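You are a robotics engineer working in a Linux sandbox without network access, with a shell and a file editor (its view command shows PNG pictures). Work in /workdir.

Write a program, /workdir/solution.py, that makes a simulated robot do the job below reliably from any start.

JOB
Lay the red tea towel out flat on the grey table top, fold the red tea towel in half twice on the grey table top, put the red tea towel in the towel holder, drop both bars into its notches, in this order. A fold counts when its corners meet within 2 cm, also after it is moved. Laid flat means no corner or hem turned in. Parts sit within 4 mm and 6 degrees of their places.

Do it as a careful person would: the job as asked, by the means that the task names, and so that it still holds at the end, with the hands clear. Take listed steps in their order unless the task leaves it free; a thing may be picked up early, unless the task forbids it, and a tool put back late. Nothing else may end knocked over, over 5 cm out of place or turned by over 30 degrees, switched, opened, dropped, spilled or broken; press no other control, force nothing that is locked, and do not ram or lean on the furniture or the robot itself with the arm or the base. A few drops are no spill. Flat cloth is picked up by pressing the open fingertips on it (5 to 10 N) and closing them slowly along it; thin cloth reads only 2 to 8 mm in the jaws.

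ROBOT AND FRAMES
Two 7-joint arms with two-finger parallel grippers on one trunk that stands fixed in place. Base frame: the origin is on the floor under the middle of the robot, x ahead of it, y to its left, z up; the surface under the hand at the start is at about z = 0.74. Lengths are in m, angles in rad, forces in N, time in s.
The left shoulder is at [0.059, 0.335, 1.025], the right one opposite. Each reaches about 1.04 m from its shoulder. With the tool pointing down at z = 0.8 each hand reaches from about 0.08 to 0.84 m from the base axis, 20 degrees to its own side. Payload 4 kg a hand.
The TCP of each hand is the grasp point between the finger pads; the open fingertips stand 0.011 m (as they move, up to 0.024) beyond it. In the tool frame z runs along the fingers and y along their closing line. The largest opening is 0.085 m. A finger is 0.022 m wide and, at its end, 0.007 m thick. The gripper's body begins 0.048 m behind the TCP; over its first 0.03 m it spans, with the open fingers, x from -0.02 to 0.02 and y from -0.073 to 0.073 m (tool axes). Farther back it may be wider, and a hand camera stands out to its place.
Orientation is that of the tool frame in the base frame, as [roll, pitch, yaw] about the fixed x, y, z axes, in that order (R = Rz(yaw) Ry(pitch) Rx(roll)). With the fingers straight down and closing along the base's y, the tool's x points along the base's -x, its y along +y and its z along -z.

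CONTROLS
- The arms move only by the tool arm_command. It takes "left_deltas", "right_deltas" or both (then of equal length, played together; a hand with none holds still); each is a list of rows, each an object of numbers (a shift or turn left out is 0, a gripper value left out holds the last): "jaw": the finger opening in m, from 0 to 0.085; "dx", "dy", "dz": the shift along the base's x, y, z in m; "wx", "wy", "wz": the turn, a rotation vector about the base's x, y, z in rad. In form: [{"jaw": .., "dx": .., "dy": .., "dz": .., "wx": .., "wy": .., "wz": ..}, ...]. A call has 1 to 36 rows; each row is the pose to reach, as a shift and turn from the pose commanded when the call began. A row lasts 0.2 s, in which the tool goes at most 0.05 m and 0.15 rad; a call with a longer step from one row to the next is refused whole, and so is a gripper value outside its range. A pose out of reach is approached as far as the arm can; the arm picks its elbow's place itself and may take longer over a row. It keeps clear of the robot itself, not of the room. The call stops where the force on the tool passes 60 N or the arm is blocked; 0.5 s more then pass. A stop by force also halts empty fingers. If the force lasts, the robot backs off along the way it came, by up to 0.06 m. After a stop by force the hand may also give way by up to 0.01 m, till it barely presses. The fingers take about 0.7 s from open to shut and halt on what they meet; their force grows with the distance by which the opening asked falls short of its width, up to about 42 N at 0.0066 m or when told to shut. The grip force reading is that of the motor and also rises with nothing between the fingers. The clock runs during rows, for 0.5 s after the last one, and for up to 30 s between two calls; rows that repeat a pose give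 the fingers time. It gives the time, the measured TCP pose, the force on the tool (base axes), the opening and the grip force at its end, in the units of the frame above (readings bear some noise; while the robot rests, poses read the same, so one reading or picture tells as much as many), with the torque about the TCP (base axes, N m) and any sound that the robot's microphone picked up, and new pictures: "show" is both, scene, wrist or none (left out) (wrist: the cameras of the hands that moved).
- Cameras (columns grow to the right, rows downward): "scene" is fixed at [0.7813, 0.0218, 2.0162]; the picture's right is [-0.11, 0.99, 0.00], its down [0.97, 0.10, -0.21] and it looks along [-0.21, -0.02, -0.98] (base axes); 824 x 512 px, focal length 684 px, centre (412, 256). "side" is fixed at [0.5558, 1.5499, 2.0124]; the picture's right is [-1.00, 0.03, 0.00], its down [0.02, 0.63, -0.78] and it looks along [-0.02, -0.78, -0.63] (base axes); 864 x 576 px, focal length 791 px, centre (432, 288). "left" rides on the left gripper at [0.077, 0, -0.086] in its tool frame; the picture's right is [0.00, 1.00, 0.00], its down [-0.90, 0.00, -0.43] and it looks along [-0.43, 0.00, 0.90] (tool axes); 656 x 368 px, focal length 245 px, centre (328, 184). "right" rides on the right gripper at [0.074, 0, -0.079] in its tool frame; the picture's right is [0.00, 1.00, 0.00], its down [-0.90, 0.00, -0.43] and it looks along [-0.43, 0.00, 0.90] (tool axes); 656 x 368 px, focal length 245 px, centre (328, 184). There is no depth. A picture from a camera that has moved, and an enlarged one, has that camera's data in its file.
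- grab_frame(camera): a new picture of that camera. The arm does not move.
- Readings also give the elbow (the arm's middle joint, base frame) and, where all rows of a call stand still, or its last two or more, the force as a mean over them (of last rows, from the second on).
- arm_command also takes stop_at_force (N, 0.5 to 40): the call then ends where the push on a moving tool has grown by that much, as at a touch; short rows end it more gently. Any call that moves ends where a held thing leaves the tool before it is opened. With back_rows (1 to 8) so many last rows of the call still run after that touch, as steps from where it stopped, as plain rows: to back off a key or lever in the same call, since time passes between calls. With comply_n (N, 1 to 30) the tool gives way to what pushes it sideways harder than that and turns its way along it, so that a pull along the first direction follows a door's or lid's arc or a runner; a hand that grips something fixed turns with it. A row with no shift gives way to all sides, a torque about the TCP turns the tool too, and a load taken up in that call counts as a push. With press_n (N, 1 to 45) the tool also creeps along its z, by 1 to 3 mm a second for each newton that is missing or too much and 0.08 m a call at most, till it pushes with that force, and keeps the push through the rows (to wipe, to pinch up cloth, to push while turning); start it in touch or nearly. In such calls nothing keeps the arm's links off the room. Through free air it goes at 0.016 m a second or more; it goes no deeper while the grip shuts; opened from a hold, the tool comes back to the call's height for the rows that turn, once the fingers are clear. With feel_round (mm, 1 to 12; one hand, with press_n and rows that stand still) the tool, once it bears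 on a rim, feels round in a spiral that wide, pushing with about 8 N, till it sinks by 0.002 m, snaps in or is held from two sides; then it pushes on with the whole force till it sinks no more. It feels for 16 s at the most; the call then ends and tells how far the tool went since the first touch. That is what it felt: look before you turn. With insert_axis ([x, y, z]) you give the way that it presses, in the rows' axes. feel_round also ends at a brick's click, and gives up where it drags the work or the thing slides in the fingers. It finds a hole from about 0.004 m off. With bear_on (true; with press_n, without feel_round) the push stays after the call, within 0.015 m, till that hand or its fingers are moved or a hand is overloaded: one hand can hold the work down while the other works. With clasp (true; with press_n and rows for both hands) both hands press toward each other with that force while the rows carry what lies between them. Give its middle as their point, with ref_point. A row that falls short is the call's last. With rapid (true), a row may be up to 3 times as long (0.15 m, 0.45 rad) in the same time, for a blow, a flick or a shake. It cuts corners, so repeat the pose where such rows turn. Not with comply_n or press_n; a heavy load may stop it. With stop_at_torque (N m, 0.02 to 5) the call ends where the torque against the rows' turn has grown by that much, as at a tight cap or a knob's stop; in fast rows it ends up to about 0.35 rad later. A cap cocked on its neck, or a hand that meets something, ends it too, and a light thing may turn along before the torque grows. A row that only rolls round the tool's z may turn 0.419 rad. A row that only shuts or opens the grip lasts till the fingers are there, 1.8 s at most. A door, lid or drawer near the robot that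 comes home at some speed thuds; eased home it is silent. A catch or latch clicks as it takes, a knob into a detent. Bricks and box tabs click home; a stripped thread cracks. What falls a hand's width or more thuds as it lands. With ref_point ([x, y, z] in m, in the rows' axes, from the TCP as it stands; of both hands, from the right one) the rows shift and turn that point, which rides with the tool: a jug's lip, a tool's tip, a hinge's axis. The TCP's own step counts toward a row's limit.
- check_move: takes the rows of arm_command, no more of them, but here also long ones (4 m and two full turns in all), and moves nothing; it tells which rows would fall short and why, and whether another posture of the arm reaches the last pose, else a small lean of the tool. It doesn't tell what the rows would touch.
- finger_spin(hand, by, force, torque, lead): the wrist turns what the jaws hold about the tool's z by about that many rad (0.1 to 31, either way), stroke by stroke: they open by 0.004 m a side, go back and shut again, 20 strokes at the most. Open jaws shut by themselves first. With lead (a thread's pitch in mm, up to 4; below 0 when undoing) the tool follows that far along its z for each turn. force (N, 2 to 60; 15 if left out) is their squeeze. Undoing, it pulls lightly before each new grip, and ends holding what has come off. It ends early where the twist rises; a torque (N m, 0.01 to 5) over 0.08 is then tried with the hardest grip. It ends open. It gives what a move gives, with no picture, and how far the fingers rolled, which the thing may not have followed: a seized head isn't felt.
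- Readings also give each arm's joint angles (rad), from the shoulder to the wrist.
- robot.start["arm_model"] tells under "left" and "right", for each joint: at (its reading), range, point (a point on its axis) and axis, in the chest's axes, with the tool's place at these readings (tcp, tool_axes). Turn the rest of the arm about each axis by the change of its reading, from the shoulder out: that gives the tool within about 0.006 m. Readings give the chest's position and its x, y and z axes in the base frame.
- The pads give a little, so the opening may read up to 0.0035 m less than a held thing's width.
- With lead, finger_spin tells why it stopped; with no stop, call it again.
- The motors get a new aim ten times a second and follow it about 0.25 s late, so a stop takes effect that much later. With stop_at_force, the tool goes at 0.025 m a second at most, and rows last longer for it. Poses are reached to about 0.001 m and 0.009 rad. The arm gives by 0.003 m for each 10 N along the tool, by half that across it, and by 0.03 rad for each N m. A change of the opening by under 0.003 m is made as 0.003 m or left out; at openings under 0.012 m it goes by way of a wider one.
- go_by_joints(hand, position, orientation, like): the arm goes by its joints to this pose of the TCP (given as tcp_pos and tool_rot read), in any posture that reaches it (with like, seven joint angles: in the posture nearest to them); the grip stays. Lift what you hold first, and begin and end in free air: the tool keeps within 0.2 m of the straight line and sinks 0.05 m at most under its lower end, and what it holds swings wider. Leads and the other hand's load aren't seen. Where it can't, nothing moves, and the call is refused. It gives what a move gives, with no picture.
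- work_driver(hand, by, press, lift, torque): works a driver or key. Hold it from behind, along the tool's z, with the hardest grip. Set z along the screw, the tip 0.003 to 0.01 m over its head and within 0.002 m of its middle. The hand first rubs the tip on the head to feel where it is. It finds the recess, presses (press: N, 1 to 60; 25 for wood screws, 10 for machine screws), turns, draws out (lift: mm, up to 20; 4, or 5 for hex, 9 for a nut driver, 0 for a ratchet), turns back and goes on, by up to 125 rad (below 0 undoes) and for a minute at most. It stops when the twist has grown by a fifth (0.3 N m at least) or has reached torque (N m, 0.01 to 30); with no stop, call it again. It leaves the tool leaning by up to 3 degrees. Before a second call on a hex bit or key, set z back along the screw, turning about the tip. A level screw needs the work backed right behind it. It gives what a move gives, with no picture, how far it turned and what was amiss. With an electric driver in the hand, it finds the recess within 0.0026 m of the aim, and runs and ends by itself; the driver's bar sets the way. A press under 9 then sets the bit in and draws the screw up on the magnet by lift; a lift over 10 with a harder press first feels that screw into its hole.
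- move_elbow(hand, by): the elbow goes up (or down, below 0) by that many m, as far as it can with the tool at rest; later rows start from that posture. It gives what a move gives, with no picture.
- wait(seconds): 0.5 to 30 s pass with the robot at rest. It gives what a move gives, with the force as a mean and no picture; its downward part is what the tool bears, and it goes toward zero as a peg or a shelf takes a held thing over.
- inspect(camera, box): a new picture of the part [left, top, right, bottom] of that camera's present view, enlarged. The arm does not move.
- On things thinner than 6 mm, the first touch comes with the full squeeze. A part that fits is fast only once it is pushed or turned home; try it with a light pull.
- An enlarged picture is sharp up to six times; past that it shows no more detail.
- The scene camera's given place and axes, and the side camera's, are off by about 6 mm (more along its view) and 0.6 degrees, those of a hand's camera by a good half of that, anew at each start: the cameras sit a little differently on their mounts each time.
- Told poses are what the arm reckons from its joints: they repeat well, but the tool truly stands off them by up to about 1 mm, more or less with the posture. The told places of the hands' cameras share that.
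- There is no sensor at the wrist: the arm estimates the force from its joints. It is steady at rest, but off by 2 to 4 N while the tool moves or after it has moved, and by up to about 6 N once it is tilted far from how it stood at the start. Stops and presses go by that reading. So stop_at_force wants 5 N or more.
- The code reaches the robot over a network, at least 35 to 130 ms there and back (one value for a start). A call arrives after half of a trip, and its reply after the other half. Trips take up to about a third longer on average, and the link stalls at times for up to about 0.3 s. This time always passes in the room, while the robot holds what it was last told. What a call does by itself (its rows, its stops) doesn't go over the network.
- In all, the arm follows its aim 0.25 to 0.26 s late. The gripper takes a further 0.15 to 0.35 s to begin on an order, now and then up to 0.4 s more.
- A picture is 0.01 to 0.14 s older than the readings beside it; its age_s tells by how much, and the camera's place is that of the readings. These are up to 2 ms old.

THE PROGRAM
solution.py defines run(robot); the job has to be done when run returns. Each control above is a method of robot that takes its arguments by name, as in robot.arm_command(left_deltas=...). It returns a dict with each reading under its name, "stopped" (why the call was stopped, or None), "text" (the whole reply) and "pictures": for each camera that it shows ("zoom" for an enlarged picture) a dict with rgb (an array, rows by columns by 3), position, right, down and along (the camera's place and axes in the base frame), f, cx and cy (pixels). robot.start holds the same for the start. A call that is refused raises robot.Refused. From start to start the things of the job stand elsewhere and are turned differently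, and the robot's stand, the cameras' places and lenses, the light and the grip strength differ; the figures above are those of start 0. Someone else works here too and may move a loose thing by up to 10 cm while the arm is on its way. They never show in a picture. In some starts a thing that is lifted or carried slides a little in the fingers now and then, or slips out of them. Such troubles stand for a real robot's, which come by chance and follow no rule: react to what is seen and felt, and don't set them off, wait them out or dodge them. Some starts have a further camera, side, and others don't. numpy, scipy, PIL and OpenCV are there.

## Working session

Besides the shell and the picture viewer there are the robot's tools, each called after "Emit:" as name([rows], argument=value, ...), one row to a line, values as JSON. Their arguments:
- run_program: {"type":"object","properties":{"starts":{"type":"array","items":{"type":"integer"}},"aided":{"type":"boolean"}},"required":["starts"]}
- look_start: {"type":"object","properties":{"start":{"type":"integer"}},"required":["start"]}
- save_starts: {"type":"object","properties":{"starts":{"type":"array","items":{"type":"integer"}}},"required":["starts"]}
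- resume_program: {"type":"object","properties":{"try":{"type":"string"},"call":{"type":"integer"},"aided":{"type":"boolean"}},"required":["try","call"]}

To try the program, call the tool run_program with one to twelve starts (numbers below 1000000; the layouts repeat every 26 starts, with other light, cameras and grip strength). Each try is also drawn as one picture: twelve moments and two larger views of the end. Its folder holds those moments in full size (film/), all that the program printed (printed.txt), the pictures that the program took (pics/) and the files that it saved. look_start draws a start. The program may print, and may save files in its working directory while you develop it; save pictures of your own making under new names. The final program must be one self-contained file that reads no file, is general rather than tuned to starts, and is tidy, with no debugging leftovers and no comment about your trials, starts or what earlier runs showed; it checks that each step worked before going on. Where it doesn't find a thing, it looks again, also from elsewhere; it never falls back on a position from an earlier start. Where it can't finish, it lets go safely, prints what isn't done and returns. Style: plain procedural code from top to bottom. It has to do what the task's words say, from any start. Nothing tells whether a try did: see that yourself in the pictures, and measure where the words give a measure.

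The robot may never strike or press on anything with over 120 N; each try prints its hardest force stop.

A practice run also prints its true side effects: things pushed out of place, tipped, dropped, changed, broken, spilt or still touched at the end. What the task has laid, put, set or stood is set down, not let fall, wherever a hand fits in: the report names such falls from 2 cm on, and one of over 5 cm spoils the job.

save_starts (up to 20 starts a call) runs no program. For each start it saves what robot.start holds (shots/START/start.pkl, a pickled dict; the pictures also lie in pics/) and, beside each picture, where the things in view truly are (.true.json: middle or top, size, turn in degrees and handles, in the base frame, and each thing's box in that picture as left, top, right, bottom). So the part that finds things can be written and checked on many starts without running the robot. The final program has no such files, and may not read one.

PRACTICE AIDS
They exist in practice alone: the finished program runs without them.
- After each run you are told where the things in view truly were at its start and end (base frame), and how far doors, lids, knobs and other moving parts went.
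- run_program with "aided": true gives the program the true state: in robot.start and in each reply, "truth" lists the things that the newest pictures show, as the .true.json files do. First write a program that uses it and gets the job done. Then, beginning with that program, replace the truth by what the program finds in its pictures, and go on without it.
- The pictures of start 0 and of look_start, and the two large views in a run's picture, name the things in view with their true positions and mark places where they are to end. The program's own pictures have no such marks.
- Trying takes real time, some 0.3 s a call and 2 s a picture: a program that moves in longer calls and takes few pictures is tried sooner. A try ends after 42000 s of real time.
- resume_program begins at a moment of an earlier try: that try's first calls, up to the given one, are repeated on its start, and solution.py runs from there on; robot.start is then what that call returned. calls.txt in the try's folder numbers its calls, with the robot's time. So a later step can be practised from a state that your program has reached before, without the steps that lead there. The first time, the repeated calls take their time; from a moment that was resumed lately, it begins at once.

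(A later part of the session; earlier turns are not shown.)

```bash
cd /workdir; ls; wc -l *.py; cat solution.py
```

```text
bars.py
cloth.py
core.py
dev.py
exp.py
find.py
fold.py
main.py
pics
queue.txt
runs
shots
solution.py
start0
tools
  173 bars.py
  401 cloth.py
  530 core.py
   90 dev.py
   10 exp.py
  113 find.py
  169 fold.py
   77 main.py
    9 solution.py
 1572 total
for f in ('core','find','cloth','fold','bars','main','dev','exp'): exec(open(f'/workdir/{f}.py').read())
def run(robot):
    begin(robot)
    try:
        S['holder']=find_holder(); find_zone(robot.start['pictures']['scene'])
        stow_towel()
        drop_bars(); log('BARS')
    except (Trouble,Retry) as why: log('TROUBLE',why)
    st('end'); log('gaps',gaps(),truth_of('towel holder'),truth_of('dark wooden bar'))
```

```bash
cd /workdir; cat core.py
```

```text
import math

import cv2
import numpy as np
from scipy import ndimage, optimize
from scipy.spatial.transform import Rotation

HANDS = ("left", "right")
OTHER = {"left": "right", "right": "left"}
SIDE = {"left": 1.0, "right": -1.0}
SHOULDER = {"left": np.array([0.06, 0.333, 1.025]), "right": np.array([0.06, -0.333, 1.025])}
UPPER_ARM, FOREARM, ARM_RADIUS, WRIST_TO_TIP, TCP_TO_TIP = 0.4208, 0.3143, 0.048, 0.3335, 0.024
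HAND_BALLS = np.array([[0, -0.02, -0.02, 0.02], [0, 0.02, -0.02, 0.02], [0, -0.045, -0.075, 0.027], [0, 0.045, -0.075, 0.027],
                       [0, 0, -0.12, 0.04], [0, 0, -0.17, 0.042], [0, 0, -0.22, 0.045], [0, 0, -0.275, 0.046], [0.076, 0, -0.12, 0.023],
                       [0.047, -0.025, -0.18, 0.026], [0.047, 0.025, -0.18, 0.026], [-0.046, 0, -0.128, 0.027]])
CAMERA = np.array([0.076, 0.0, -0.107])
DOWN = np.diag([-1.0, 1.0, -1.0])
UP = np.array([0.0, 0.0, 1.0])
TOP, TABLE = 0.74, (0.69, 0.998)
LONG, SHORT, FIRM, BOTH_HALVES = 0.50, 0.345, 0.0016, 0.003
HOLDER, RIM, NOTCH_AT, NOTCH_FLOOR = np.array([0.252, 0.332]), 0.029, 0.07, 0.046
BAR, SHAFT, CAP, CARRY = 0.28, 0.014, 0.022, 0.09
EVERYWHERE = (np.array([0.15, -1.1]), np.array([1.15, 0.7]))
S = {"mount": {hand: np.zeros(6) for hand in HANDS}, "calibrated": False, "wall": -2.0}


class Trouble(Exception):
    """The job cannot go on."""


class Retry(Exception):
    """A step went wrong and has to begin again with a new look."""


# ---------------------------------------------------------------- geometry

def norm(v):
    return float(np.linalg.norm(v))


def unit(v):
    v = np.asarray(v, float)
    return v / (norm(v) + 1e-12)


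def along(angle):
    return np.array([np.cos(angle), np.sin(angle)])


def heading(v):
    return math.atan2(v[1], v[0])


def across(v):
    return np.array([-v[1], v[0]])


def wrap(angle, period=2 * math.pi):
    return (angle + period / 2) % period - period / 2


def at(xy, height):
    """The point that lies so high over the table top."""
    return np.array([xy[0], xy[1], TOP + height])


def turn(vector):
    return cv2.Rodrigues(np.asarray(vector, float))[0]


def turn_vector(matrix):
    return Rotation.from_matrix(matrix).as_rotvec()


def tool_axes(yaw, lean):
    """Fingers down, turned by yaw (0: camera toward the robot), then leant so that they point along lean."""
    return turn([lean[1], -lean[0], 0.0]) @ turn([0.0, 0.0, yaw]) @ DOWN


# ---------------------------------------------------------------- reach

def posture(hand, tip, axes):
    """Shoulder-to-wrist distance and wrist bend, with the elbow up."""
    z = axes[:, 2]
    wrist = tip - WRIST_TO_TIP * z - SHOULDER[hand]
    span = norm(wrist)
    rise = math.acos(np.clip((UPPER_ARM ** 2 + span ** 2 - FOREARM ** 2) / (2 * UPPER_ARM * span), -1, 1))
    out = wrist / span
    elbow = UPPER_ARM * (math.cos(rise) * out + math.sin(rise) * unit(UP - out[2] * out))
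    return span, math.acos(np.clip(unit(wrist - elbow) @ z, -1, 1))


def reach_lean(hand, tip, lean=(0.0, 0.0), way=None, most=1.6):
    """The lean nearest to the wished one, changed along way, with which the arm reaches tip; None if none does."""
    outward = unit((tip - SHOULDER[hand])[:2])
    way = outward if way is None else way * np.sign(way @ outward + 1e-9)
    lean = np.asarray(lean, float)
    sign = -1.0 if posture(hand, tip, tool_axes(0.0, lean))[0] < 0.275 else 1.0
    for extra in np.arange(0.0, most, 0.02):
        span, bend = posture(hand, tip, tool_axes(0.0, lean + sign * extra * way))
        if 0.275 <= span <= 0.712 and bend <= 1.9:
            return lean + sign * extra * way
    return None


def yaw_room(hand, tip, yaw):
    """How far the last joint stays from its ends."""
    return math.pi - abs(yaw - heading(tip - SHOULDER[hand]) - math.pi)


def pick_yaw(hand, tip, closing, near=None, then=()):
    """A yaw that shuts the fingers along closing and leaves room for the later (tip, turn) pairs."""
    near = S[hand]["yaw"] if near is None else near
    first = wrap(heading(closing) - math.pi / 2, math.pi)

    def cost(yaw):
        room = min([yaw_room(hand, tip, yaw)] + [yaw_room(hand, p, yaw + by) for p, by in then])
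        return abs(yaw - near) + 40 * max(0.0, 0.3 - room)

    return min((first + k * math.pi for k in range(-1, 4)), key=cost)


# ---------------------------------------------------------------- the arms' postures

def joints_of(hand):
    return np.array(S["now"][hand + "_joint angles"], float)


def arm_at(hand, joints):
    """The places of the arm's joints and of its TCP, the tool's axes, and how the tool follows each joint."""
    model, rotation, shift = S["arms"][hand], np.eye(3), np.array(S["now"]["chest position"], float)
    points, axes = [], []
    for point, axis, angle in zip(model["point"], model["axis"], joints - model["at"]):
        points.append(rotation @ point + shift)
        axes.append(rotation @ axis)
        rotation = turn(axes[-1] * angle) @ rotation
        shift = points[-1] - rotation @ point
    points, axes = np.array(points + [rotation @ model["tcp"] + shift]), np.array(axes)
    return points, rotation @ np.transpose(model["tool_axes"]), np.hstack([np.cross(axes, points[-1] - points[:-1]), axes]).T


def follow(hand, joints, state):
    """The joint angles that the arm takes for a hand state: it turns its joints as little as it can."""
    aim = tool_axes(state["yaw"], state["lean"])
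    for _ in range(2):
        points, axes, slopes = arm_at(hand, joints)
        error = np.r_[state["tip"] - TCP_TO_TIP * aim[:, 2] - points[-1], turn_vector(aim @ axes.T)]
        joints = joints + slopes.T @ np.linalg.solve(slopes @ slopes.T + 1e-4 * np.eye(6), error)
    return joints


def forecast(hand, joints, path):
    return np.array([joints := follow(hand, joints, state) for state in path])


def wall_gap(hand, course):
    """How near the elbow comes to the wall along the table's right edge."""
    return min(arm_at(hand, joints)[0][3, 1] for joints in course) - ARM_RADIUS - S["wall"]


def strain(hand, course):
    """How far the arm comes too near the wall or its joints' ends, or is left with its elbow aside; 0 if all is easy."""
    low, high = np.transpose(S["arms"][hand]["range"])
    ends = max(0.0, 0.07 - np.min([course - low, high - course]))
    return 40 * max(0.0, 0.045 - wall_gap(hand, course)) + 10 * ends + max(0.0, abs(course[-1, 2]) - 0.6)


def set_elbow(hand, path):
    """Swings the elbow, with the hand where it is, to the place from which the path is easiest; in small steps if it holds something."""
    choices = {0: joints_of(hand)}
    for sense in (1, -1):
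        joints, swing = choices[0], sense * np.eye(7)[2]
        for step in range(1, 22):
            idle = np.linalg.svd(arm_at(hand, joints)[2])[2][-1]
            swing = idle * np.sign(idle @ swing)
            choices[sense * step] = joints = follow(hand, joints + 0.1 * swing, S[hand])

    def cost(step):
        course = forecast(hand, choices[step], [S[hand]] + path[::-2][::-1])
        aside = np.abs(course[:, 2])
        return strain(hand, course) + 0.2 * (aside.mean() + aside[-1]) + 0.005 * abs(step)

    best, now = min(range(-21, 22, 3), key=cost), S["now"]
    for step in range(best, 0, -np.sign(best) * (3 if holds(hand) else 12) or 1)[::-1]:
        try:
            note(S["robot"].go_by_joints(hand=hand, position=now[hand + "_tcp_pos"], orientation=now[hand + "_tool_rot"], like=choices[step].tolist()))
        except S["robot"].Refused as why:
            log("   elbow refused", str(why)[:150])
            return
        log("   elbow", hand, choices[0][2], choices[step][2], joints_of(hand)[2], round(S["now"]["time_s"] - now["time_s"], 1), S["now"]["stopped"])


def clearance(joints):
    """The least gap between the two hands and arms."""
    balls = []
    for hand in HANDS:
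        points, axes, _ = arm_at(hand, joints[hand])
        arm = np.vstack([np.linspace(points[5], points[3], 7), np.linspace(points[3], points[1], 8)])
        balls.append((np.vstack([points[-1] + (HAND_BALLS[:, :3] + TCP_TO_TIP * UP) @ axes.T, arm]), np.r_[HAND_BALLS[:, 3], [ARM_RADIUS] * len(arm)]))
    (p, r), (q, s) = balls
    return float(np.min(np.linalg.norm(p[:, None] - q, axis=2) - r[:, None] - s))


def prepare(paths):
    """Sets the elbows of hands in free air for their paths, and makes sure that the arms meet neither the wall nor each other."""
    count = len(next(iter(paths.values())))
    courses = {hand: np.tile(joints_of(hand), (count + 1, 1)) for hand in HANDS}
    for hand, path in paths.items():
        courses[hand] = forecast(hand, joints_of(hand), [S[hand]] + path)
        if S[hand]["tip"][2] > TOP + 0.075 and strain(hand, courses[hand][1:]) > (0.4 if holds(hand) else 0.0):
            set_elbow(hand, path)
            courses[hand] = forecast(hand, joints_of(hand), [S[hand]] + path)
        watch(hand, courses[hand])
        if wall_gap(hand, courses[hand]) < min(0.008, wall_gap(hand, courses[hand][:1]) - 0.003):
            raise Retry("an elbow would meet the wall")
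    gaps = [clearance({hand: courses[hand][i] for hand in HANDS}) for i in range(count + 1)]
    if min(gaps) < 0.03: log("   tight", min(gaps), int(np.argmin(gaps)), count)
    if min(gaps) < min(0.005, gaps[0] - 0.003):
        raise Retry("the arms would meet")


# ---------------------------------------------------------------- moving

def note(reply, zoomed=None):
    """Keeps the newest readings, and corrects the hand cameras' pictures by what is known of their mounts."""
    if "left_tcp_pos" in reply:
        S["now"] = reply
    pics = reply.get("pictures") or {}
    for name, hand in (("left", "left"), ("right", "right"), ("zoom", zoomed)):
        if name in pics and hand in HANDS:
            pics[name] = {**remounted(pics[name], S["mount"][hand]), "jaw": width(hand)}
    if "truth" in reply:
        S["truth"] = reply["truth"]
    return reply


def tool_pose(hand):
    now = S["now"]
    return np.array(now[hand + "_tcp_pos"], float), Rotation.from_euler("xyz", now[hand + "_tool_rot"]).as_matrix()


def tip_of(hand):
    tcp, axes = tool_pose(hand)
    return tcp + TCP_TO_TIP * axes[:, 2]


def width(hand):
    return S["now"][hand + "_width"]


def holds(hand):
    return S[hand]["jaw"] == 0.0 and width(hand) > 0.0007


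def read_hand(hand):
    """Takes the hand's place, yaw and lean from the readings; the yaw's winding comes from the last joint."""
    axes = tool_pose(hand)[1]
    lean = unit(axes[:2, 2]) * math.acos(np.clip(-axes[2, 2], -1, 1))
    yaw = heading(tool_axes(0.0, lean).T @ axes[:, 1] * [-1, 1, 1]) - math.pi / 2
    about = heading(tip_of(hand) - SHOULDER[hand]) + math.pi - SIDE[hand] * joints_of(hand)[6]
    if hand in S and abs(about - S[hand]["yaw"]) > 2.0: log("   winding", hand, about, S[hand]["yaw"])
    S[hand] = {"tip": tip_of(hand), "yaw": about + wrap(yaw - about), "lean": lean, "jaw": S.get(hand, {}).get("jaw")}


def play(paths, **options):
    """Plays lists of hand states, one for each row, in as many calls as it takes."""
    count = len(next(iter(paths.values())))
    prepare(paths)
    size = math.ceil(count / math.ceil(count / 36))
    for first in range(0, count, size):
        rows = {}
        for hand, path in paths.items():
            tcp, axes = tool_pose(hand)
            rows[hand + "_deltas"] = []
            for state in path[first:first + size]:
                aim = tool_axes(state["yaw"], state["lean"])
                step = np.r_[state["tip"] - TCP_TO_TIP * aim[:, 2] - tcp, turn_vector(aim @ axes.T)]
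                row = dict(zip(("dx", "dy", "dz", "wx", "wy", "wz"), map(float, step)))
                if state["jaw"] is not None:
                    row["jaw"] = float(state["jaw"])
                rows[hand + "_deltas"].append(row)
        last = first + size >= count
        try:
            reply = note(S["robot"].arm_command(**rows, **{k: v for k, v in options.items() if last or k != "show"}))
        except S["robot"].Refused as why:
            raise Retry(str(why)) from why
        missed = 0.0
        trace(rows, options)
        for hand, path in paths.items():
            S[hand] = dict(path[min(first + size, count) - 1])
            miss = norm(tip_of(hand) - S[hand]["tip"])
            if miss > 0.008 or reply["stopped"]:
                log("   off", hand, round(miss, 4), (reply["stopped"] or "")[:60], [x[:400] for x in reply["text"].split("\n") if "short" in x])
            missed = max(missed, miss)
            read_hand(hand)
        if reply["stopped"] and "stop_at_force" in options and "left the tool" not in reply["stopped"]:
            break
        if reply["stopped"] or missed > 0.05:
            raise Retry(reply["stopped"] or "a hand fell short of its goal")
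    return reply


def go_home():
    """Takes each arm, by its joints, to the posture in which it began."""
    start, done = S["robot"].start, []
    for hand in HANDS * 2:
        try:
            if hand not in done:
                note(S["robot"].go_by_joints(hand=hand, position=start[hand + "_tcp_pos"], orientation=start[hand + "_tool_rot"], like=start[hand + "_joint angles"]))
                done.append(hand)
        except S["robot"].Refused as why:
            log("   home refused", str(why)[:150])
            continue
        read_hand(hand)


def between(hand, a, b, part):
    state = {k: a[k] + (b[k] - a[k]) * part for k in ("tip", "yaw", "lean")}
    lean = reach_lean(hand, state["tip"], state["lean"])
    state["lean"] = state["lean"] if lean is None else lean
    state["jaw"] = b["jaw"]
    return state


def row_load(a, b, speed):
    """The step from one hand state to the next, as a part of what one row may hold."""
    ra, rb = tool_axes(a["yaw"], a["lean"]), tool_axes(b["yaw"], b["lean"])
    shift = norm(b["tip"] - a["tip"] - TCP_TO_TIP * (rb[:, 2] - ra[:, 2]))
    return max(shift / (0.2 * speed), norm(turn_vector(rb @ ra.T)) / 0.14)


def move(goals, speed=0.23, hold=0, **options):
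    """Moves the hands together through their lists of goals (tip, yaw, lean, jaw; what is left out stays)."""
    goals = {h: g if isinstance(g, list) else [g] for h, g in goals.items()}
    ends = {h: dict(S[h]) for h in goals}
    paths = {h: [dict(S[h])] for h in goals}
    for leg in range(max(len(g) for g in goals.values())):
        starts = ends
        ends = {h: {**starts[h], **(g[leg] if leg < len(g) else {})} for h, g in goals.items()}
        for end in ends.values():
            end["tip"], end["lean"] = np.asarray(end["tip"], float), np.asarray(end["lean"], float)
        parts = np.linspace(0.0, 1.0, 13)
        fine = {h: [paths[h][-1]] + [between(h, starts[h], ends[h], p) for p in parts[1:]] for h in goals}
        loads = np.max([[row_load(a, b, speed) for a, b in zip(f, f[1:])] for f in fine.values()], axis=0)
        total = np.r_[0.0, np.cumsum(loads + 1e-6)]
        for place in np.interp(np.linspace(0.0, total[-1], math.ceil(total[-1]) + 1)[1:], total, range(13)):
            i = min(int(place), 11)
            for h, f in fine.items():
                state = {k: f[i][k] + (f[i + 1][k] - f[i][k]) * (place - i) for k in ("tip", "yaw", "lean")}
                paths[h].append({**state, "jaw": ends[h]["jaw"]})
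    return play({h: p[1:] + [p[-1]] * hold for h, p in paths.items()}, **options)


# ---------------------------------------------------------------- seeing

def project(pic, points):
    d = np.asarray(points, float) - pic["position"]
    depth = np.maximum(d @ pic["along"], 1e-6)
    return np.stack([pic["cx"] + pic["f"] * (d @ pic["right"]) / depth, pic["cy"] + pic["f"] * (d @ pic["down"]) / depth], -1)


def remounted(pic, fix):
    """The picture with its camera shifted and turned a little, both in the camera's own axes."""
    axes = np.array([pic["right"], pic["down"], pic["along"]], float)
    return {**pic, "position": pic["position"] + fix[:3] @ axes, **dict(zip(("right", "down", "along"), turn(fix[3:]) @ axes))}


def grab(camera):
    return note(S["robot"].grab_frame(camera=camera))["pictures"][camera]


def enlarged(hand, pic, points):
    """A new, enlarged picture of the part of pic that holds the points."""
    px, size = project(pic, points), pic["rgb"].shape[1::-1]
    box = np.r_[np.clip(px.min(0), 0, np.subtract(size, 60)), np.clip(px.max(0), 60, size)]
    return note(S["robot"].inspect(camera=hand, box=[int(v) for v in box]), hand)["pictures"]["zoom"]


def over(hand, xy, yaw, height, ahead=0.17):
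    """The goal at which the hand's camera is so high over the table and sees xy a little ahead, leaning round it for reach."""
    outward = unit(xy - SHOULDER[hand][:2])
    for angle in sorted(np.arange(-0.5, 0.9, 0.02), key=abs):
        axes = tool_axes(yaw, angle * outward)
        ray = axes @ [-ahead, 0.0, 1.0]
        tip = at(xy, 0.0) + ray * height / ray[2] - axes @ CAMERA
        span, bend = posture(hand, tip, axes)
        if 0.28 <= span <= 0.708 and bend <= 1.88:
            return {"tip": tip, "yaw": yaw, "lean": angle * outward}
    raise Retry("a place to be looked at is out of reach")


def look(goals):
    """Moves the hands to their goals and gives their cameras' pictures."""
    reply = move(goals, hold=1, show="wrist")
    return {h: reply["pictures"][h] if h in reply["pictures"] else grab(h) for h in goals}


def disc(radius):
    return cv2.getStructuringElement(cv2.MORPH_ELLIPSE, (2 * radius + 1, 2 * radius + 1))


def sample(pic, points):
    """The picture's colours at a grid of points, and which of them it shows clear of the hand's own fingers."""
    px = (project(pic, points) - 0.5).astype(np.float32)
    rows, cols = pic["rgb"].shape[:2]
    shown = (px[..., 0] > 0) & (px[..., 0] < cols - 1) & (px[..., 1] > 0) & (px[..., 1] < rows - 1)
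    if "jaw" in pic:
        u, v = np.abs(px[..., 0] - pic["cx"]) / pic["f"], (px[..., 1] - pic["cy"]) / pic["f"]
        gap = 4.0 * pic["jaw"]
        shown &= (v < 0.11) | (u > 0.12 + gap + 1.25 * (v - 0.11)) | ((u < gap - 0.05) & (v < 0.55))
    return cv2.remap(np.asarray(pic["rgb"], np.float32), px[..., 0], px[..., 1], cv2.INTER_LINEAR), shown


def from_above(pic, low, high, height, cell):
    """The picture redrawn on a level plane (rows along x, columns along y), and where it has something to show."""
    x, y = np.meshgrid(np.arange(low[0], high[0], cell), np.arange(low[1], high[1], cell), indexing="ij")
    return sample(pic, np.stack([x, y, np.full_like(x, TOP + height)], -1))


def tints(rgb, shown):
    """Redness, yellowness and brightness as logarithms, each against the grey of the table."""
    r, g, b = np.moveaxis(np.log(rgb + 6.0), -1, 0)
    red, yellow, light = r - g, g - b, g
    grey = shown & (red < 0.24) & (yellow < 0.3) & (light > np.percentile(light[shown], 90) - 0.7)
    if grey.sum() < 50:
        grey = shown
    return [c - np.median(c[grey]) for c in (red, yellow, light)]


def cloth_view(pics, low, high, height=0.002, cell=0.001):
    """The towel seen from above in one or more pictures: its mask, its outline, and where nothing is known."""
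    best = None
    for pic in pics:
        rgb, shown = from_above(pic, low, high, height, cell)
        if shown.sum() < 500:
            continue
        red, yellow, light = tints(cv2.GaussianBlur(rgb, (0, 0), 0.8), shown)
        dark = ((light < -0.8) & (red < 0.25)).astype(np.uint8)
        dark = cv2.dilate(cv2.morphologyEx(dark, cv2.MORPH_OPEN, disc(9)), disc(5))
        x, y = np.ogrid[low[0]:high[0]:cell, low[1]:high[1]:cell]
        range_ = np.sqrt((x - pic["position"][0]) ** 2 + (y - pic["position"][1]) ** 2 + (pic["position"][2] - TOP) ** 2)
        layer = np.dstack([np.where(shown & (dark == 0), 1.0 / range_, 0.0), red, yellow, light, rgb])
        best = layer if best is None else np.where(layer[..., :1] > best[..., :1], layer, best)
    if best is None:
        return None
    known, red, yellow, light = best[..., 0] > 0, best[..., 1], best[..., 2], best[..., 3]
    strong = (known & (red > 0.5) & (yellow < 0.3 * red)).astype(np.uint8)
    strong = cv2.morphologyEx(strong, cv2.MORPH_OPEN, disc(2))
    pale = known & (red > 0.085) & (yellow < 0.6 * red + 0.06) & (cv2.dilate(strong, disc(13)) > 0)
    mask = cv2.morphologyEx(((strong > 0) | pale).astype(np.uint8), cv2.MORPH_OPEN, disc(1))
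    mask = cv2.morphologyEx(np.pad(mask, 14), cv2.MORPH_CLOSE, disc(13))[14:-14, 14:-14].copy()
    contours = cv2.findContours(mask, cv2.RETR_EXTERNAL, cv2.CHAIN_APPROX_NONE)[0]
    contour = max(contours, key=cv2.contourArea, default=None)
    if contour is None or cv2.contourArea(contour) * cell ** 2 < 0.0006:
        return None
    mask = cv2.drawContours(np.zeros_like(mask), [contour], -1, 1, -1)
    cells = contour[:, 0, ::-1]
    edge = cv2.erode(np.pad(known, 1).astype(np.uint8), disc(5))[1:-1, 1:-1][cells[:, 0], cells[:, 1]] > 0
    ring = ndimage.gaussian_filter1d(cells * cell + low, 1.5, axis=0, mode="wrap")
    run = np.r_[0.0, np.cumsum(np.linalg.norm(np.diff(ring, axis=0), axis=1))]
    even = np.arange(0.0, run[-1], 0.001)
    outline = np.stack([np.interp(even, run, ring[:, k]) for k in (0, 1)], -1)
    free = np.interp(even, run, edge.astype(float)) > 0.99
    if np.sum(outline[:, 0] * np.roll(outline[:, 1], -1) - outline[:, 1] * np.roll(outline[:, 0], -1)) < 0:
        outline, free = outline[::-1], free[::-1]
    return {"mask": mask, "known": known, "outline": outline, "free": free, "low": np.array(low), "cell": cell, "rgb": best[..., 4:],
            "red": red, "area": mask.sum() * cell ** 2, "middle": np.array(ndimage.center_of_mass(mask)) * cell + low}


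def fit_line(points):
    """A point, the direction from the first point to the last, and the scatter about the line."""
    middle = points.mean(0)
    way = np.linalg.svd(points - middle, full_matrices=False)[2][0]
    way = way * np.sign(way @ (points[-1] - points[0]) + 1e-12)
    return middle, way, float(np.std((points - middle) @ across(way)))


def crossing(p, u, q, v):
    return p + u * ((q - p) @ across(v)) / (u @ across(v) + 1e-12)


def straight_run(view, index, step):
    """How many outline points on from index, in the sense of step, stay on one straight line."""
    line = view["outline"]
    points = line[(index + step * np.arange(8, min(640, len(line) // 2))) % len(line)]
    run = 0
    for n in range(12, len(points), 4):
        chord = unit(points[n] - points[0])
        if np.abs((points[:n] - points[0]) @ across(chord)).max() > 0.003 + 0.000018 * n:
            break
        run = n
    return run + 8


def weave_match(view, xy, way, radius=0.033):
    """How the checks round xy run: the size of the number tells how plainly, its real part how well along and across way."""
    i, j = np.round((xy - view["low"]) / view["cell"]).astype(int)
    r = int(radius / view["cell"])
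    box = np.s_[max(i - r, 0):max(i + r, 2), max(j - r, 0):max(j + r, 2)]
    inside = cv2.erode(view["mask"] & view["known"], disc(3))[box]
    if inside.sum() < 200:
        return 0j
    dx, dy = np.gradient(cv2.GaussianBlur(view["red"][box], (0, 0), 1.5))
    weight = (dx ** 2 + dy ** 2) * inside
    return np.sum(weight * np.exp(4j * (np.arctan2(dy, dx) - heading(way)))) / (weight.sum() + 1e-9)


def find_tips(view):
    """The pointed places of the outline, each with its two edges and whether it is a flat corner of the towel."""
    line, count = view["outline"], len(view["outline"])
    ahead, behind = np.roll(line, -22, 0) - line, line - np.roll(line, 22, 0)
    bend = np.arctan2(behind[:, 0] * ahead[:, 1] - behind[:, 1] * ahead[:, 0], np.sum(ahead * behind, 1))
    tips = []
    for i in np.flatnonzero((bend > 0.7) & (bend == ndimage.maximum_filter1d(bend, 41, mode="wrap"))):
        if not view["free"][(i + np.arange(-20, 21)) % count].all():
            continue
        runs = [straight_run(view, i, s) for s in (1, -1)]
        (p, u, su), (q, v, sv) = (fit_line(line[(i + s * np.arange(8, np.clip(n - 10, 50, 80))) % count]) for s, n in zip((1, -1), runs))
        angle = math.acos(np.clip(u @ v, -1, 1))
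        point = crossing(p, u, q, v) if 0.9 < angle < 2.3 else line[i]
        blunt = float(np.min(np.linalg.norm(line - point, axis=1)))
        point = point if blunt < 0.012 else line[i]
        inward = unit(unit(p - line[i]) + unit(q - line[i]))
        weave = weave_match(view, point + 0.05 * inward, along(heading(inward) + math.pi / 4))
        around = point + 0.08 * along(np.linspace(0.0, 2 * math.pi, 72, endpoint=False)).T
        bulk = 4 * np.mean(ndimage.map_coordinates(view["mask"], ((around - view["low"]) / view["cell"]).T, order=0))
        tips.append({"point": point, "inward": inward, "edges": (u, v), "angle": angle, "blunt": blunt, "weave": weave.real, "plain": abs(weave), "bulk": bulk,
                     "runs": [n * 0.001 for n in runs], "ends": [line[(i + s * n) % count] for s, n in zip((1, -1), runs)],
                     "clean": abs(angle - math.pi / 2) < 0.27 and blunt < 0.01 and max(su, sv) < 0.0017 and weave.real > 0.42})
    return tips
```

```bash
cd /workdir; cat fold.py
```

```text
# ---------------------------------------------------------------- folding

def pinch_ridge(spots, closing, gap, base=0.0):
    """Presses both fingertips of each hand on the cloth and shuts them evenly, so that a ridge rises at its spot."""
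    goals = {}
    for hand, xy in spots.items():
        yaw = pick_yaw(hand, at(xy, 0.0), closing, near=side_yaw(hand))
        lean = level_lean(hand, xy, yaw)
        if lean is None:
            raise Retry("the towel is out of reach")
        low = 0.008 - finger_short(gap) + 0.011 * math.sin(norm(lean))
        goals[hand] = [{"tip": at(xy, base + height), "yaw": yaw, "lean": lean, "jaw": gap} for height in (0.06, 0.02, low)]
    move(goals, speed=0.18)
    play({h: [{**S[h], "jaw": gap * k} for k in [1.0] * 6 + list(np.linspace(1, 0, 8)[1:]) + [0.0]] for h in spots}, press_n=8)
    st("shut")
    return all(width(hand) > FIRM for hand in spots)


def first_fold(box):
    """Lifts the flat towel by its long middle line, so that it hangs doubled, and draws it in over the table's edge."""
    middle, way = box["middle"], box["way"]
    for inset, gap in ((0.016, 0.034), (0.022, 0.04), (0.016, 0.046)):
        if pinch_ridge({h: middle + SIDE[h] * way * (box["length"] / 2 - inset) for h in HANDS}, across(way), gap):
            break
        log("weak ridge")
        let_go(jaw=gap)
    else:
        raise Retry("the towel's middle cannot be pinched")
    span = norm(S["left"]["tip"] - S["right"]["tip"])
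    move({h: {**goal, "yaw": side_yaw(h)} for h, goal in pair(middle[0], 0.21, span - 0.006).items()}, speed=0.15); st("hang")
    check_hold(*HANDS)
    draw_in(span - 0.003, SHORT / 2, S["table"]["front"] + SHORT / 2 - 0.01)
    # Bending the ends of the fold back leaves them raised, so that a finger can later push against them.
    move({h: [{"lean": (P["bend"], 0.0)}, {"lean": (0.0, 0.0)}] for h in HANDS})
    let_go(jaw=0.014)


def fold_point(box, sense, inset):
    """The point of the rectangle's far edge that lies so far in from its left (sense 1) or right (sense -1) end."""
    view, way, out = box["view"], sense * box["way"], -across(box["way"])
    point = box["middle"] + out * (box["breadth"] / 2 - 0.03) + way * (box["length"] / 2 - 0.05)
    point = point + way * (edge_from(view, point, way, 0.012) - inset)
    return point + out * edge_from(view, point, out, 0.01)


def swing_over(strip):
    """Takes the right end of the doubled towel by its fold and swings it over onto the left end."""
    way, out = strip["way"], -across(strip["way"])
    hand = "left" if strip["middle"][1] > 0 else "right"
    yaw = heading(out) + 1.5 * math.pi
    move({OTHER[hand]: park(OTHER[hand], strip["middle"][1] - SIDE[hand] * 0.22)})
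    if not pinch({hand: (fold_point(strip, -1, 0.018), -out, 0.023, yaw)}):
        raise Retry("the towel's end is not firmly held")
    jw(hand, "regrip")
    start, end = S[hand]["tip"][:2], fold_point(strip, 1, 0.016) - 0.025 * out
    legs = []
    for angle in np.linspace(0.0, math.pi, 9)[1:-1]:
        xy = (start + end) / 2 + (start - end) / 2 * math.cos(angle) * (1 - 0.12 * math.sin(angle)) - 0.06 * math.sin(angle) * out
        legs.append({"tip": at(xy, 0.01 + 0.17 * math.sin(angle)), "yaw": yaw - angle, "lean": (0.0, 0.0)})
    legs += [{"tip": at(end - back * out, height), "yaw": yaw - math.pi} for back, height in ((0.025, 0.035), (0.008, 0.015), (0.0, 0.012))]
    move({hand: legs}, speed=0.15); st("door"); jw(hand, "landed")
    check_hold(hand)
    let_go([hand], jaw=0.014)
    move({"right": park("right", strip["middle"][1] + 0.05)})
    return see_stack("left", strip["middle"] + way * LONG / 4, way)


def square_up(box):
    """Takes the twice folded towel by both ends of its first fold, lets its layers hang straight, and lays it down beside the holder."""
    table, out = S["table"], -across(box["way"])
    yaws = {h: side_yaw(OTHER[h]) + heading(out) for h in HANDS}
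    firm = pinch({"left": (fold_point(box, 1, 0.02), -out, 0.023, yaws["left"]), "right": (fold_point(box, -1, 0.028), -out, 0.026, yaws["right"])})
    jw("left", "pair"); jw("right", "C")
    if not firm:
        raise Retry("the folded towel is not firmly held")
    span, y = norm(S["left"]["tip"] - S["right"]["tip"]) - 0.002, max(table["middle"] - 0.06, -0.2)
    move({h: {**goal, "yaw": side_yaw(OTHER[h])} for h, goal in pair(box["middle"][0], 0.21, span, y, lean=(0.0, 0.0)).items()}, speed=0.15, hold=2)
    st("hang"); log("gaps", gaps()); jw("left", "hang")
    check_hold(*HANDS)
    if width("left") < BOTH_HALVES:
        raise Retry("only one half of the folded towel is held")
    end = np.clip(S["holder"][0] + 0.07, table["front"] + 0.19, 0.68)
    draw_in(span, SHORT / 2, end, 0.012, y)
    let_go(jaw=0.03)
    move({"left": park("left", y + 0.1)})
    return np.array([end - 0.07, y])


def see_stack(hand, middle, way, base=0.0):
    """Looks at the twice folded towel from above; gives the rectangle that fits it."""
    for _ in range(4):
        pic = look({hand: {**over(hand, middle, math.pi + wrap(heading(way) - math.pi / 2, math.pi), 0.32, 0.2), "jaw": 0.085}})[hand]
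        view = cloth_view([pic], middle - 0.3, middle + 0.3, base + 0.008)
        if view is None:
            break
        show("stack", view, pics=[pic]); log("gaps", gaps())
        if view["free"].all() and norm(view["middle"] - middle) < 0.04:
            return outline_box(view, way)
        middle = view["middle"]
    raise Retry("the folded towel is not seen whole")


def check_shape(box, length, breadth, slack, what):
    """Makes sure that the outline is a rectangle of about that size, as it is only when the layers lie on each other."""
    if max(abs(box["length"] - length), abs(box["breadth"] - breadth), box["short"] - 0.003, box["spill"] - 0.002) > slack:
        raise Retry("the corners of the %s do not meet" % what)


def trail(hold, course, end, down):
    """Points (xy, course) on which to lead the towel, like a trailer, until it lies straight along down behind end."""
    axle, path = hold - 0.17 * along(course), []
    while not path or (end - hold) @ along(down) > 0.0025 and len(path) < 250:
        wish = down - math.atan((axle - end) @ across(along(down)) / 0.12)
        hold = hold + 0.005 * along(course + np.clip(2.5 * wrap(wish - course), -0.9, 0.9))
        course += wrap(heading(hold - axle) - course)
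        axle = hold - 0.17 * along(course)
        path.append((hold, course))
    return path[::-6][::-1]


def into_holder(box):
    """Takes the folded towel by the middle of its second fold and leads it over the holder's side wall, its open end trailing."""
    way, holder = box["way"], S["holder"]
    down = holder[2] - math.pi / 2
    edge = box["middle"] + way * edge_from(box["view"], box["middle"], way, 0.015)
    if not pinch({"right": (edge, -way, 0.027, heading(way) + 1.5 * math.pi)}):
        raise Retry("the folded towel is not firmly held")
    jw("right", "carry")
    end = holder[:2] + along(down) * (box["length"] / 2 - 0.02)
    goals = []
    for i, (xy, course) in enumerate(trail(S["right"]["tip"][:2], heading(way), end, down)):
        height = min(0.03 * (i + 1.5), np.interp(norm(end - xy), [0.0, 0.03, 0.12, 0.2], [0.024, 0.035, 0.065, 0.07]))
        goals.append({"tip": at(xy, height), "yaw": course + 1.5 * math.pi, "lean": (0.0, 0.0)})
    for part in (goals[:2], goals[2:]):
        if part:
            move({"right": part}, speed=0.12); st("carry"); log("gaps", gaps())
        check_hold("right")
    let_go(["right"], jaw=0.03)


def check_in_holder(length, breadth):
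    """Makes sure that the towel lies inside the holder's walls, folded as it was."""
    holder = S["holder"]
    box = see_stack("right", holder[:2], along(holder[2] - math.pi / 2), 0.008); st("in")
    own = (box["view"]["outline"] - holder[:2]) @ np.array([along(holder[2]), across(along(holder[2]))]).T
    if np.any(np.abs(own) > HOLDER / 2 - 0.008):
        raise Retry("the towel does not lie inside the holder")
    check_shape(box, length, breadth, P["slack3"], "towel in the holder")


def fetch_back():
    """Lifts the towel out of the holder or off its wall, if it lies there, and puts it on the free part of the table."""
    for _ in range(4):
        holder, _ = see_holder()
        pic = look({"right": over("right", holder[:2] + [0.0, 0.1], math.pi, 0.44, 0.22)})["right"]
        view = cloth_view([pic], holder[:2] - 0.3, holder[:2] + [0.3, 0.55], 0.015)
        show("fetch", view)
        if view is None:
            return
        cells = np.argwhere(view["mask"][::4, ::4]) * 4
        points, depth = cells * view["cell"] + view["low"], ndimage.distance_transform_edt(view["mask"])[tuple(cells.T)] * view["cell"]
        beyond = np.max(np.abs((points - holder[:2]) @ np.array([along(holder[2]), across(along(holder[2]))]).T) - HOLDER / 2, axis=1)
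        if beyond.min() > 0.0:
            return
        best = np.argmax(np.minimum(depth, 0.03) + np.minimum(np.abs(beyond), 0.06))
        move({"left": park("left", S["table"]["middle"])})
        if pinch_ridge({"right": points[best]}, [0.0, 1.0], 0.05, 0.016 if beyond[best] < 0 else 0.006):
            move({"right": {"tip": at(points[best], 0.55)}}, speed=0.15)
        put_down()
```

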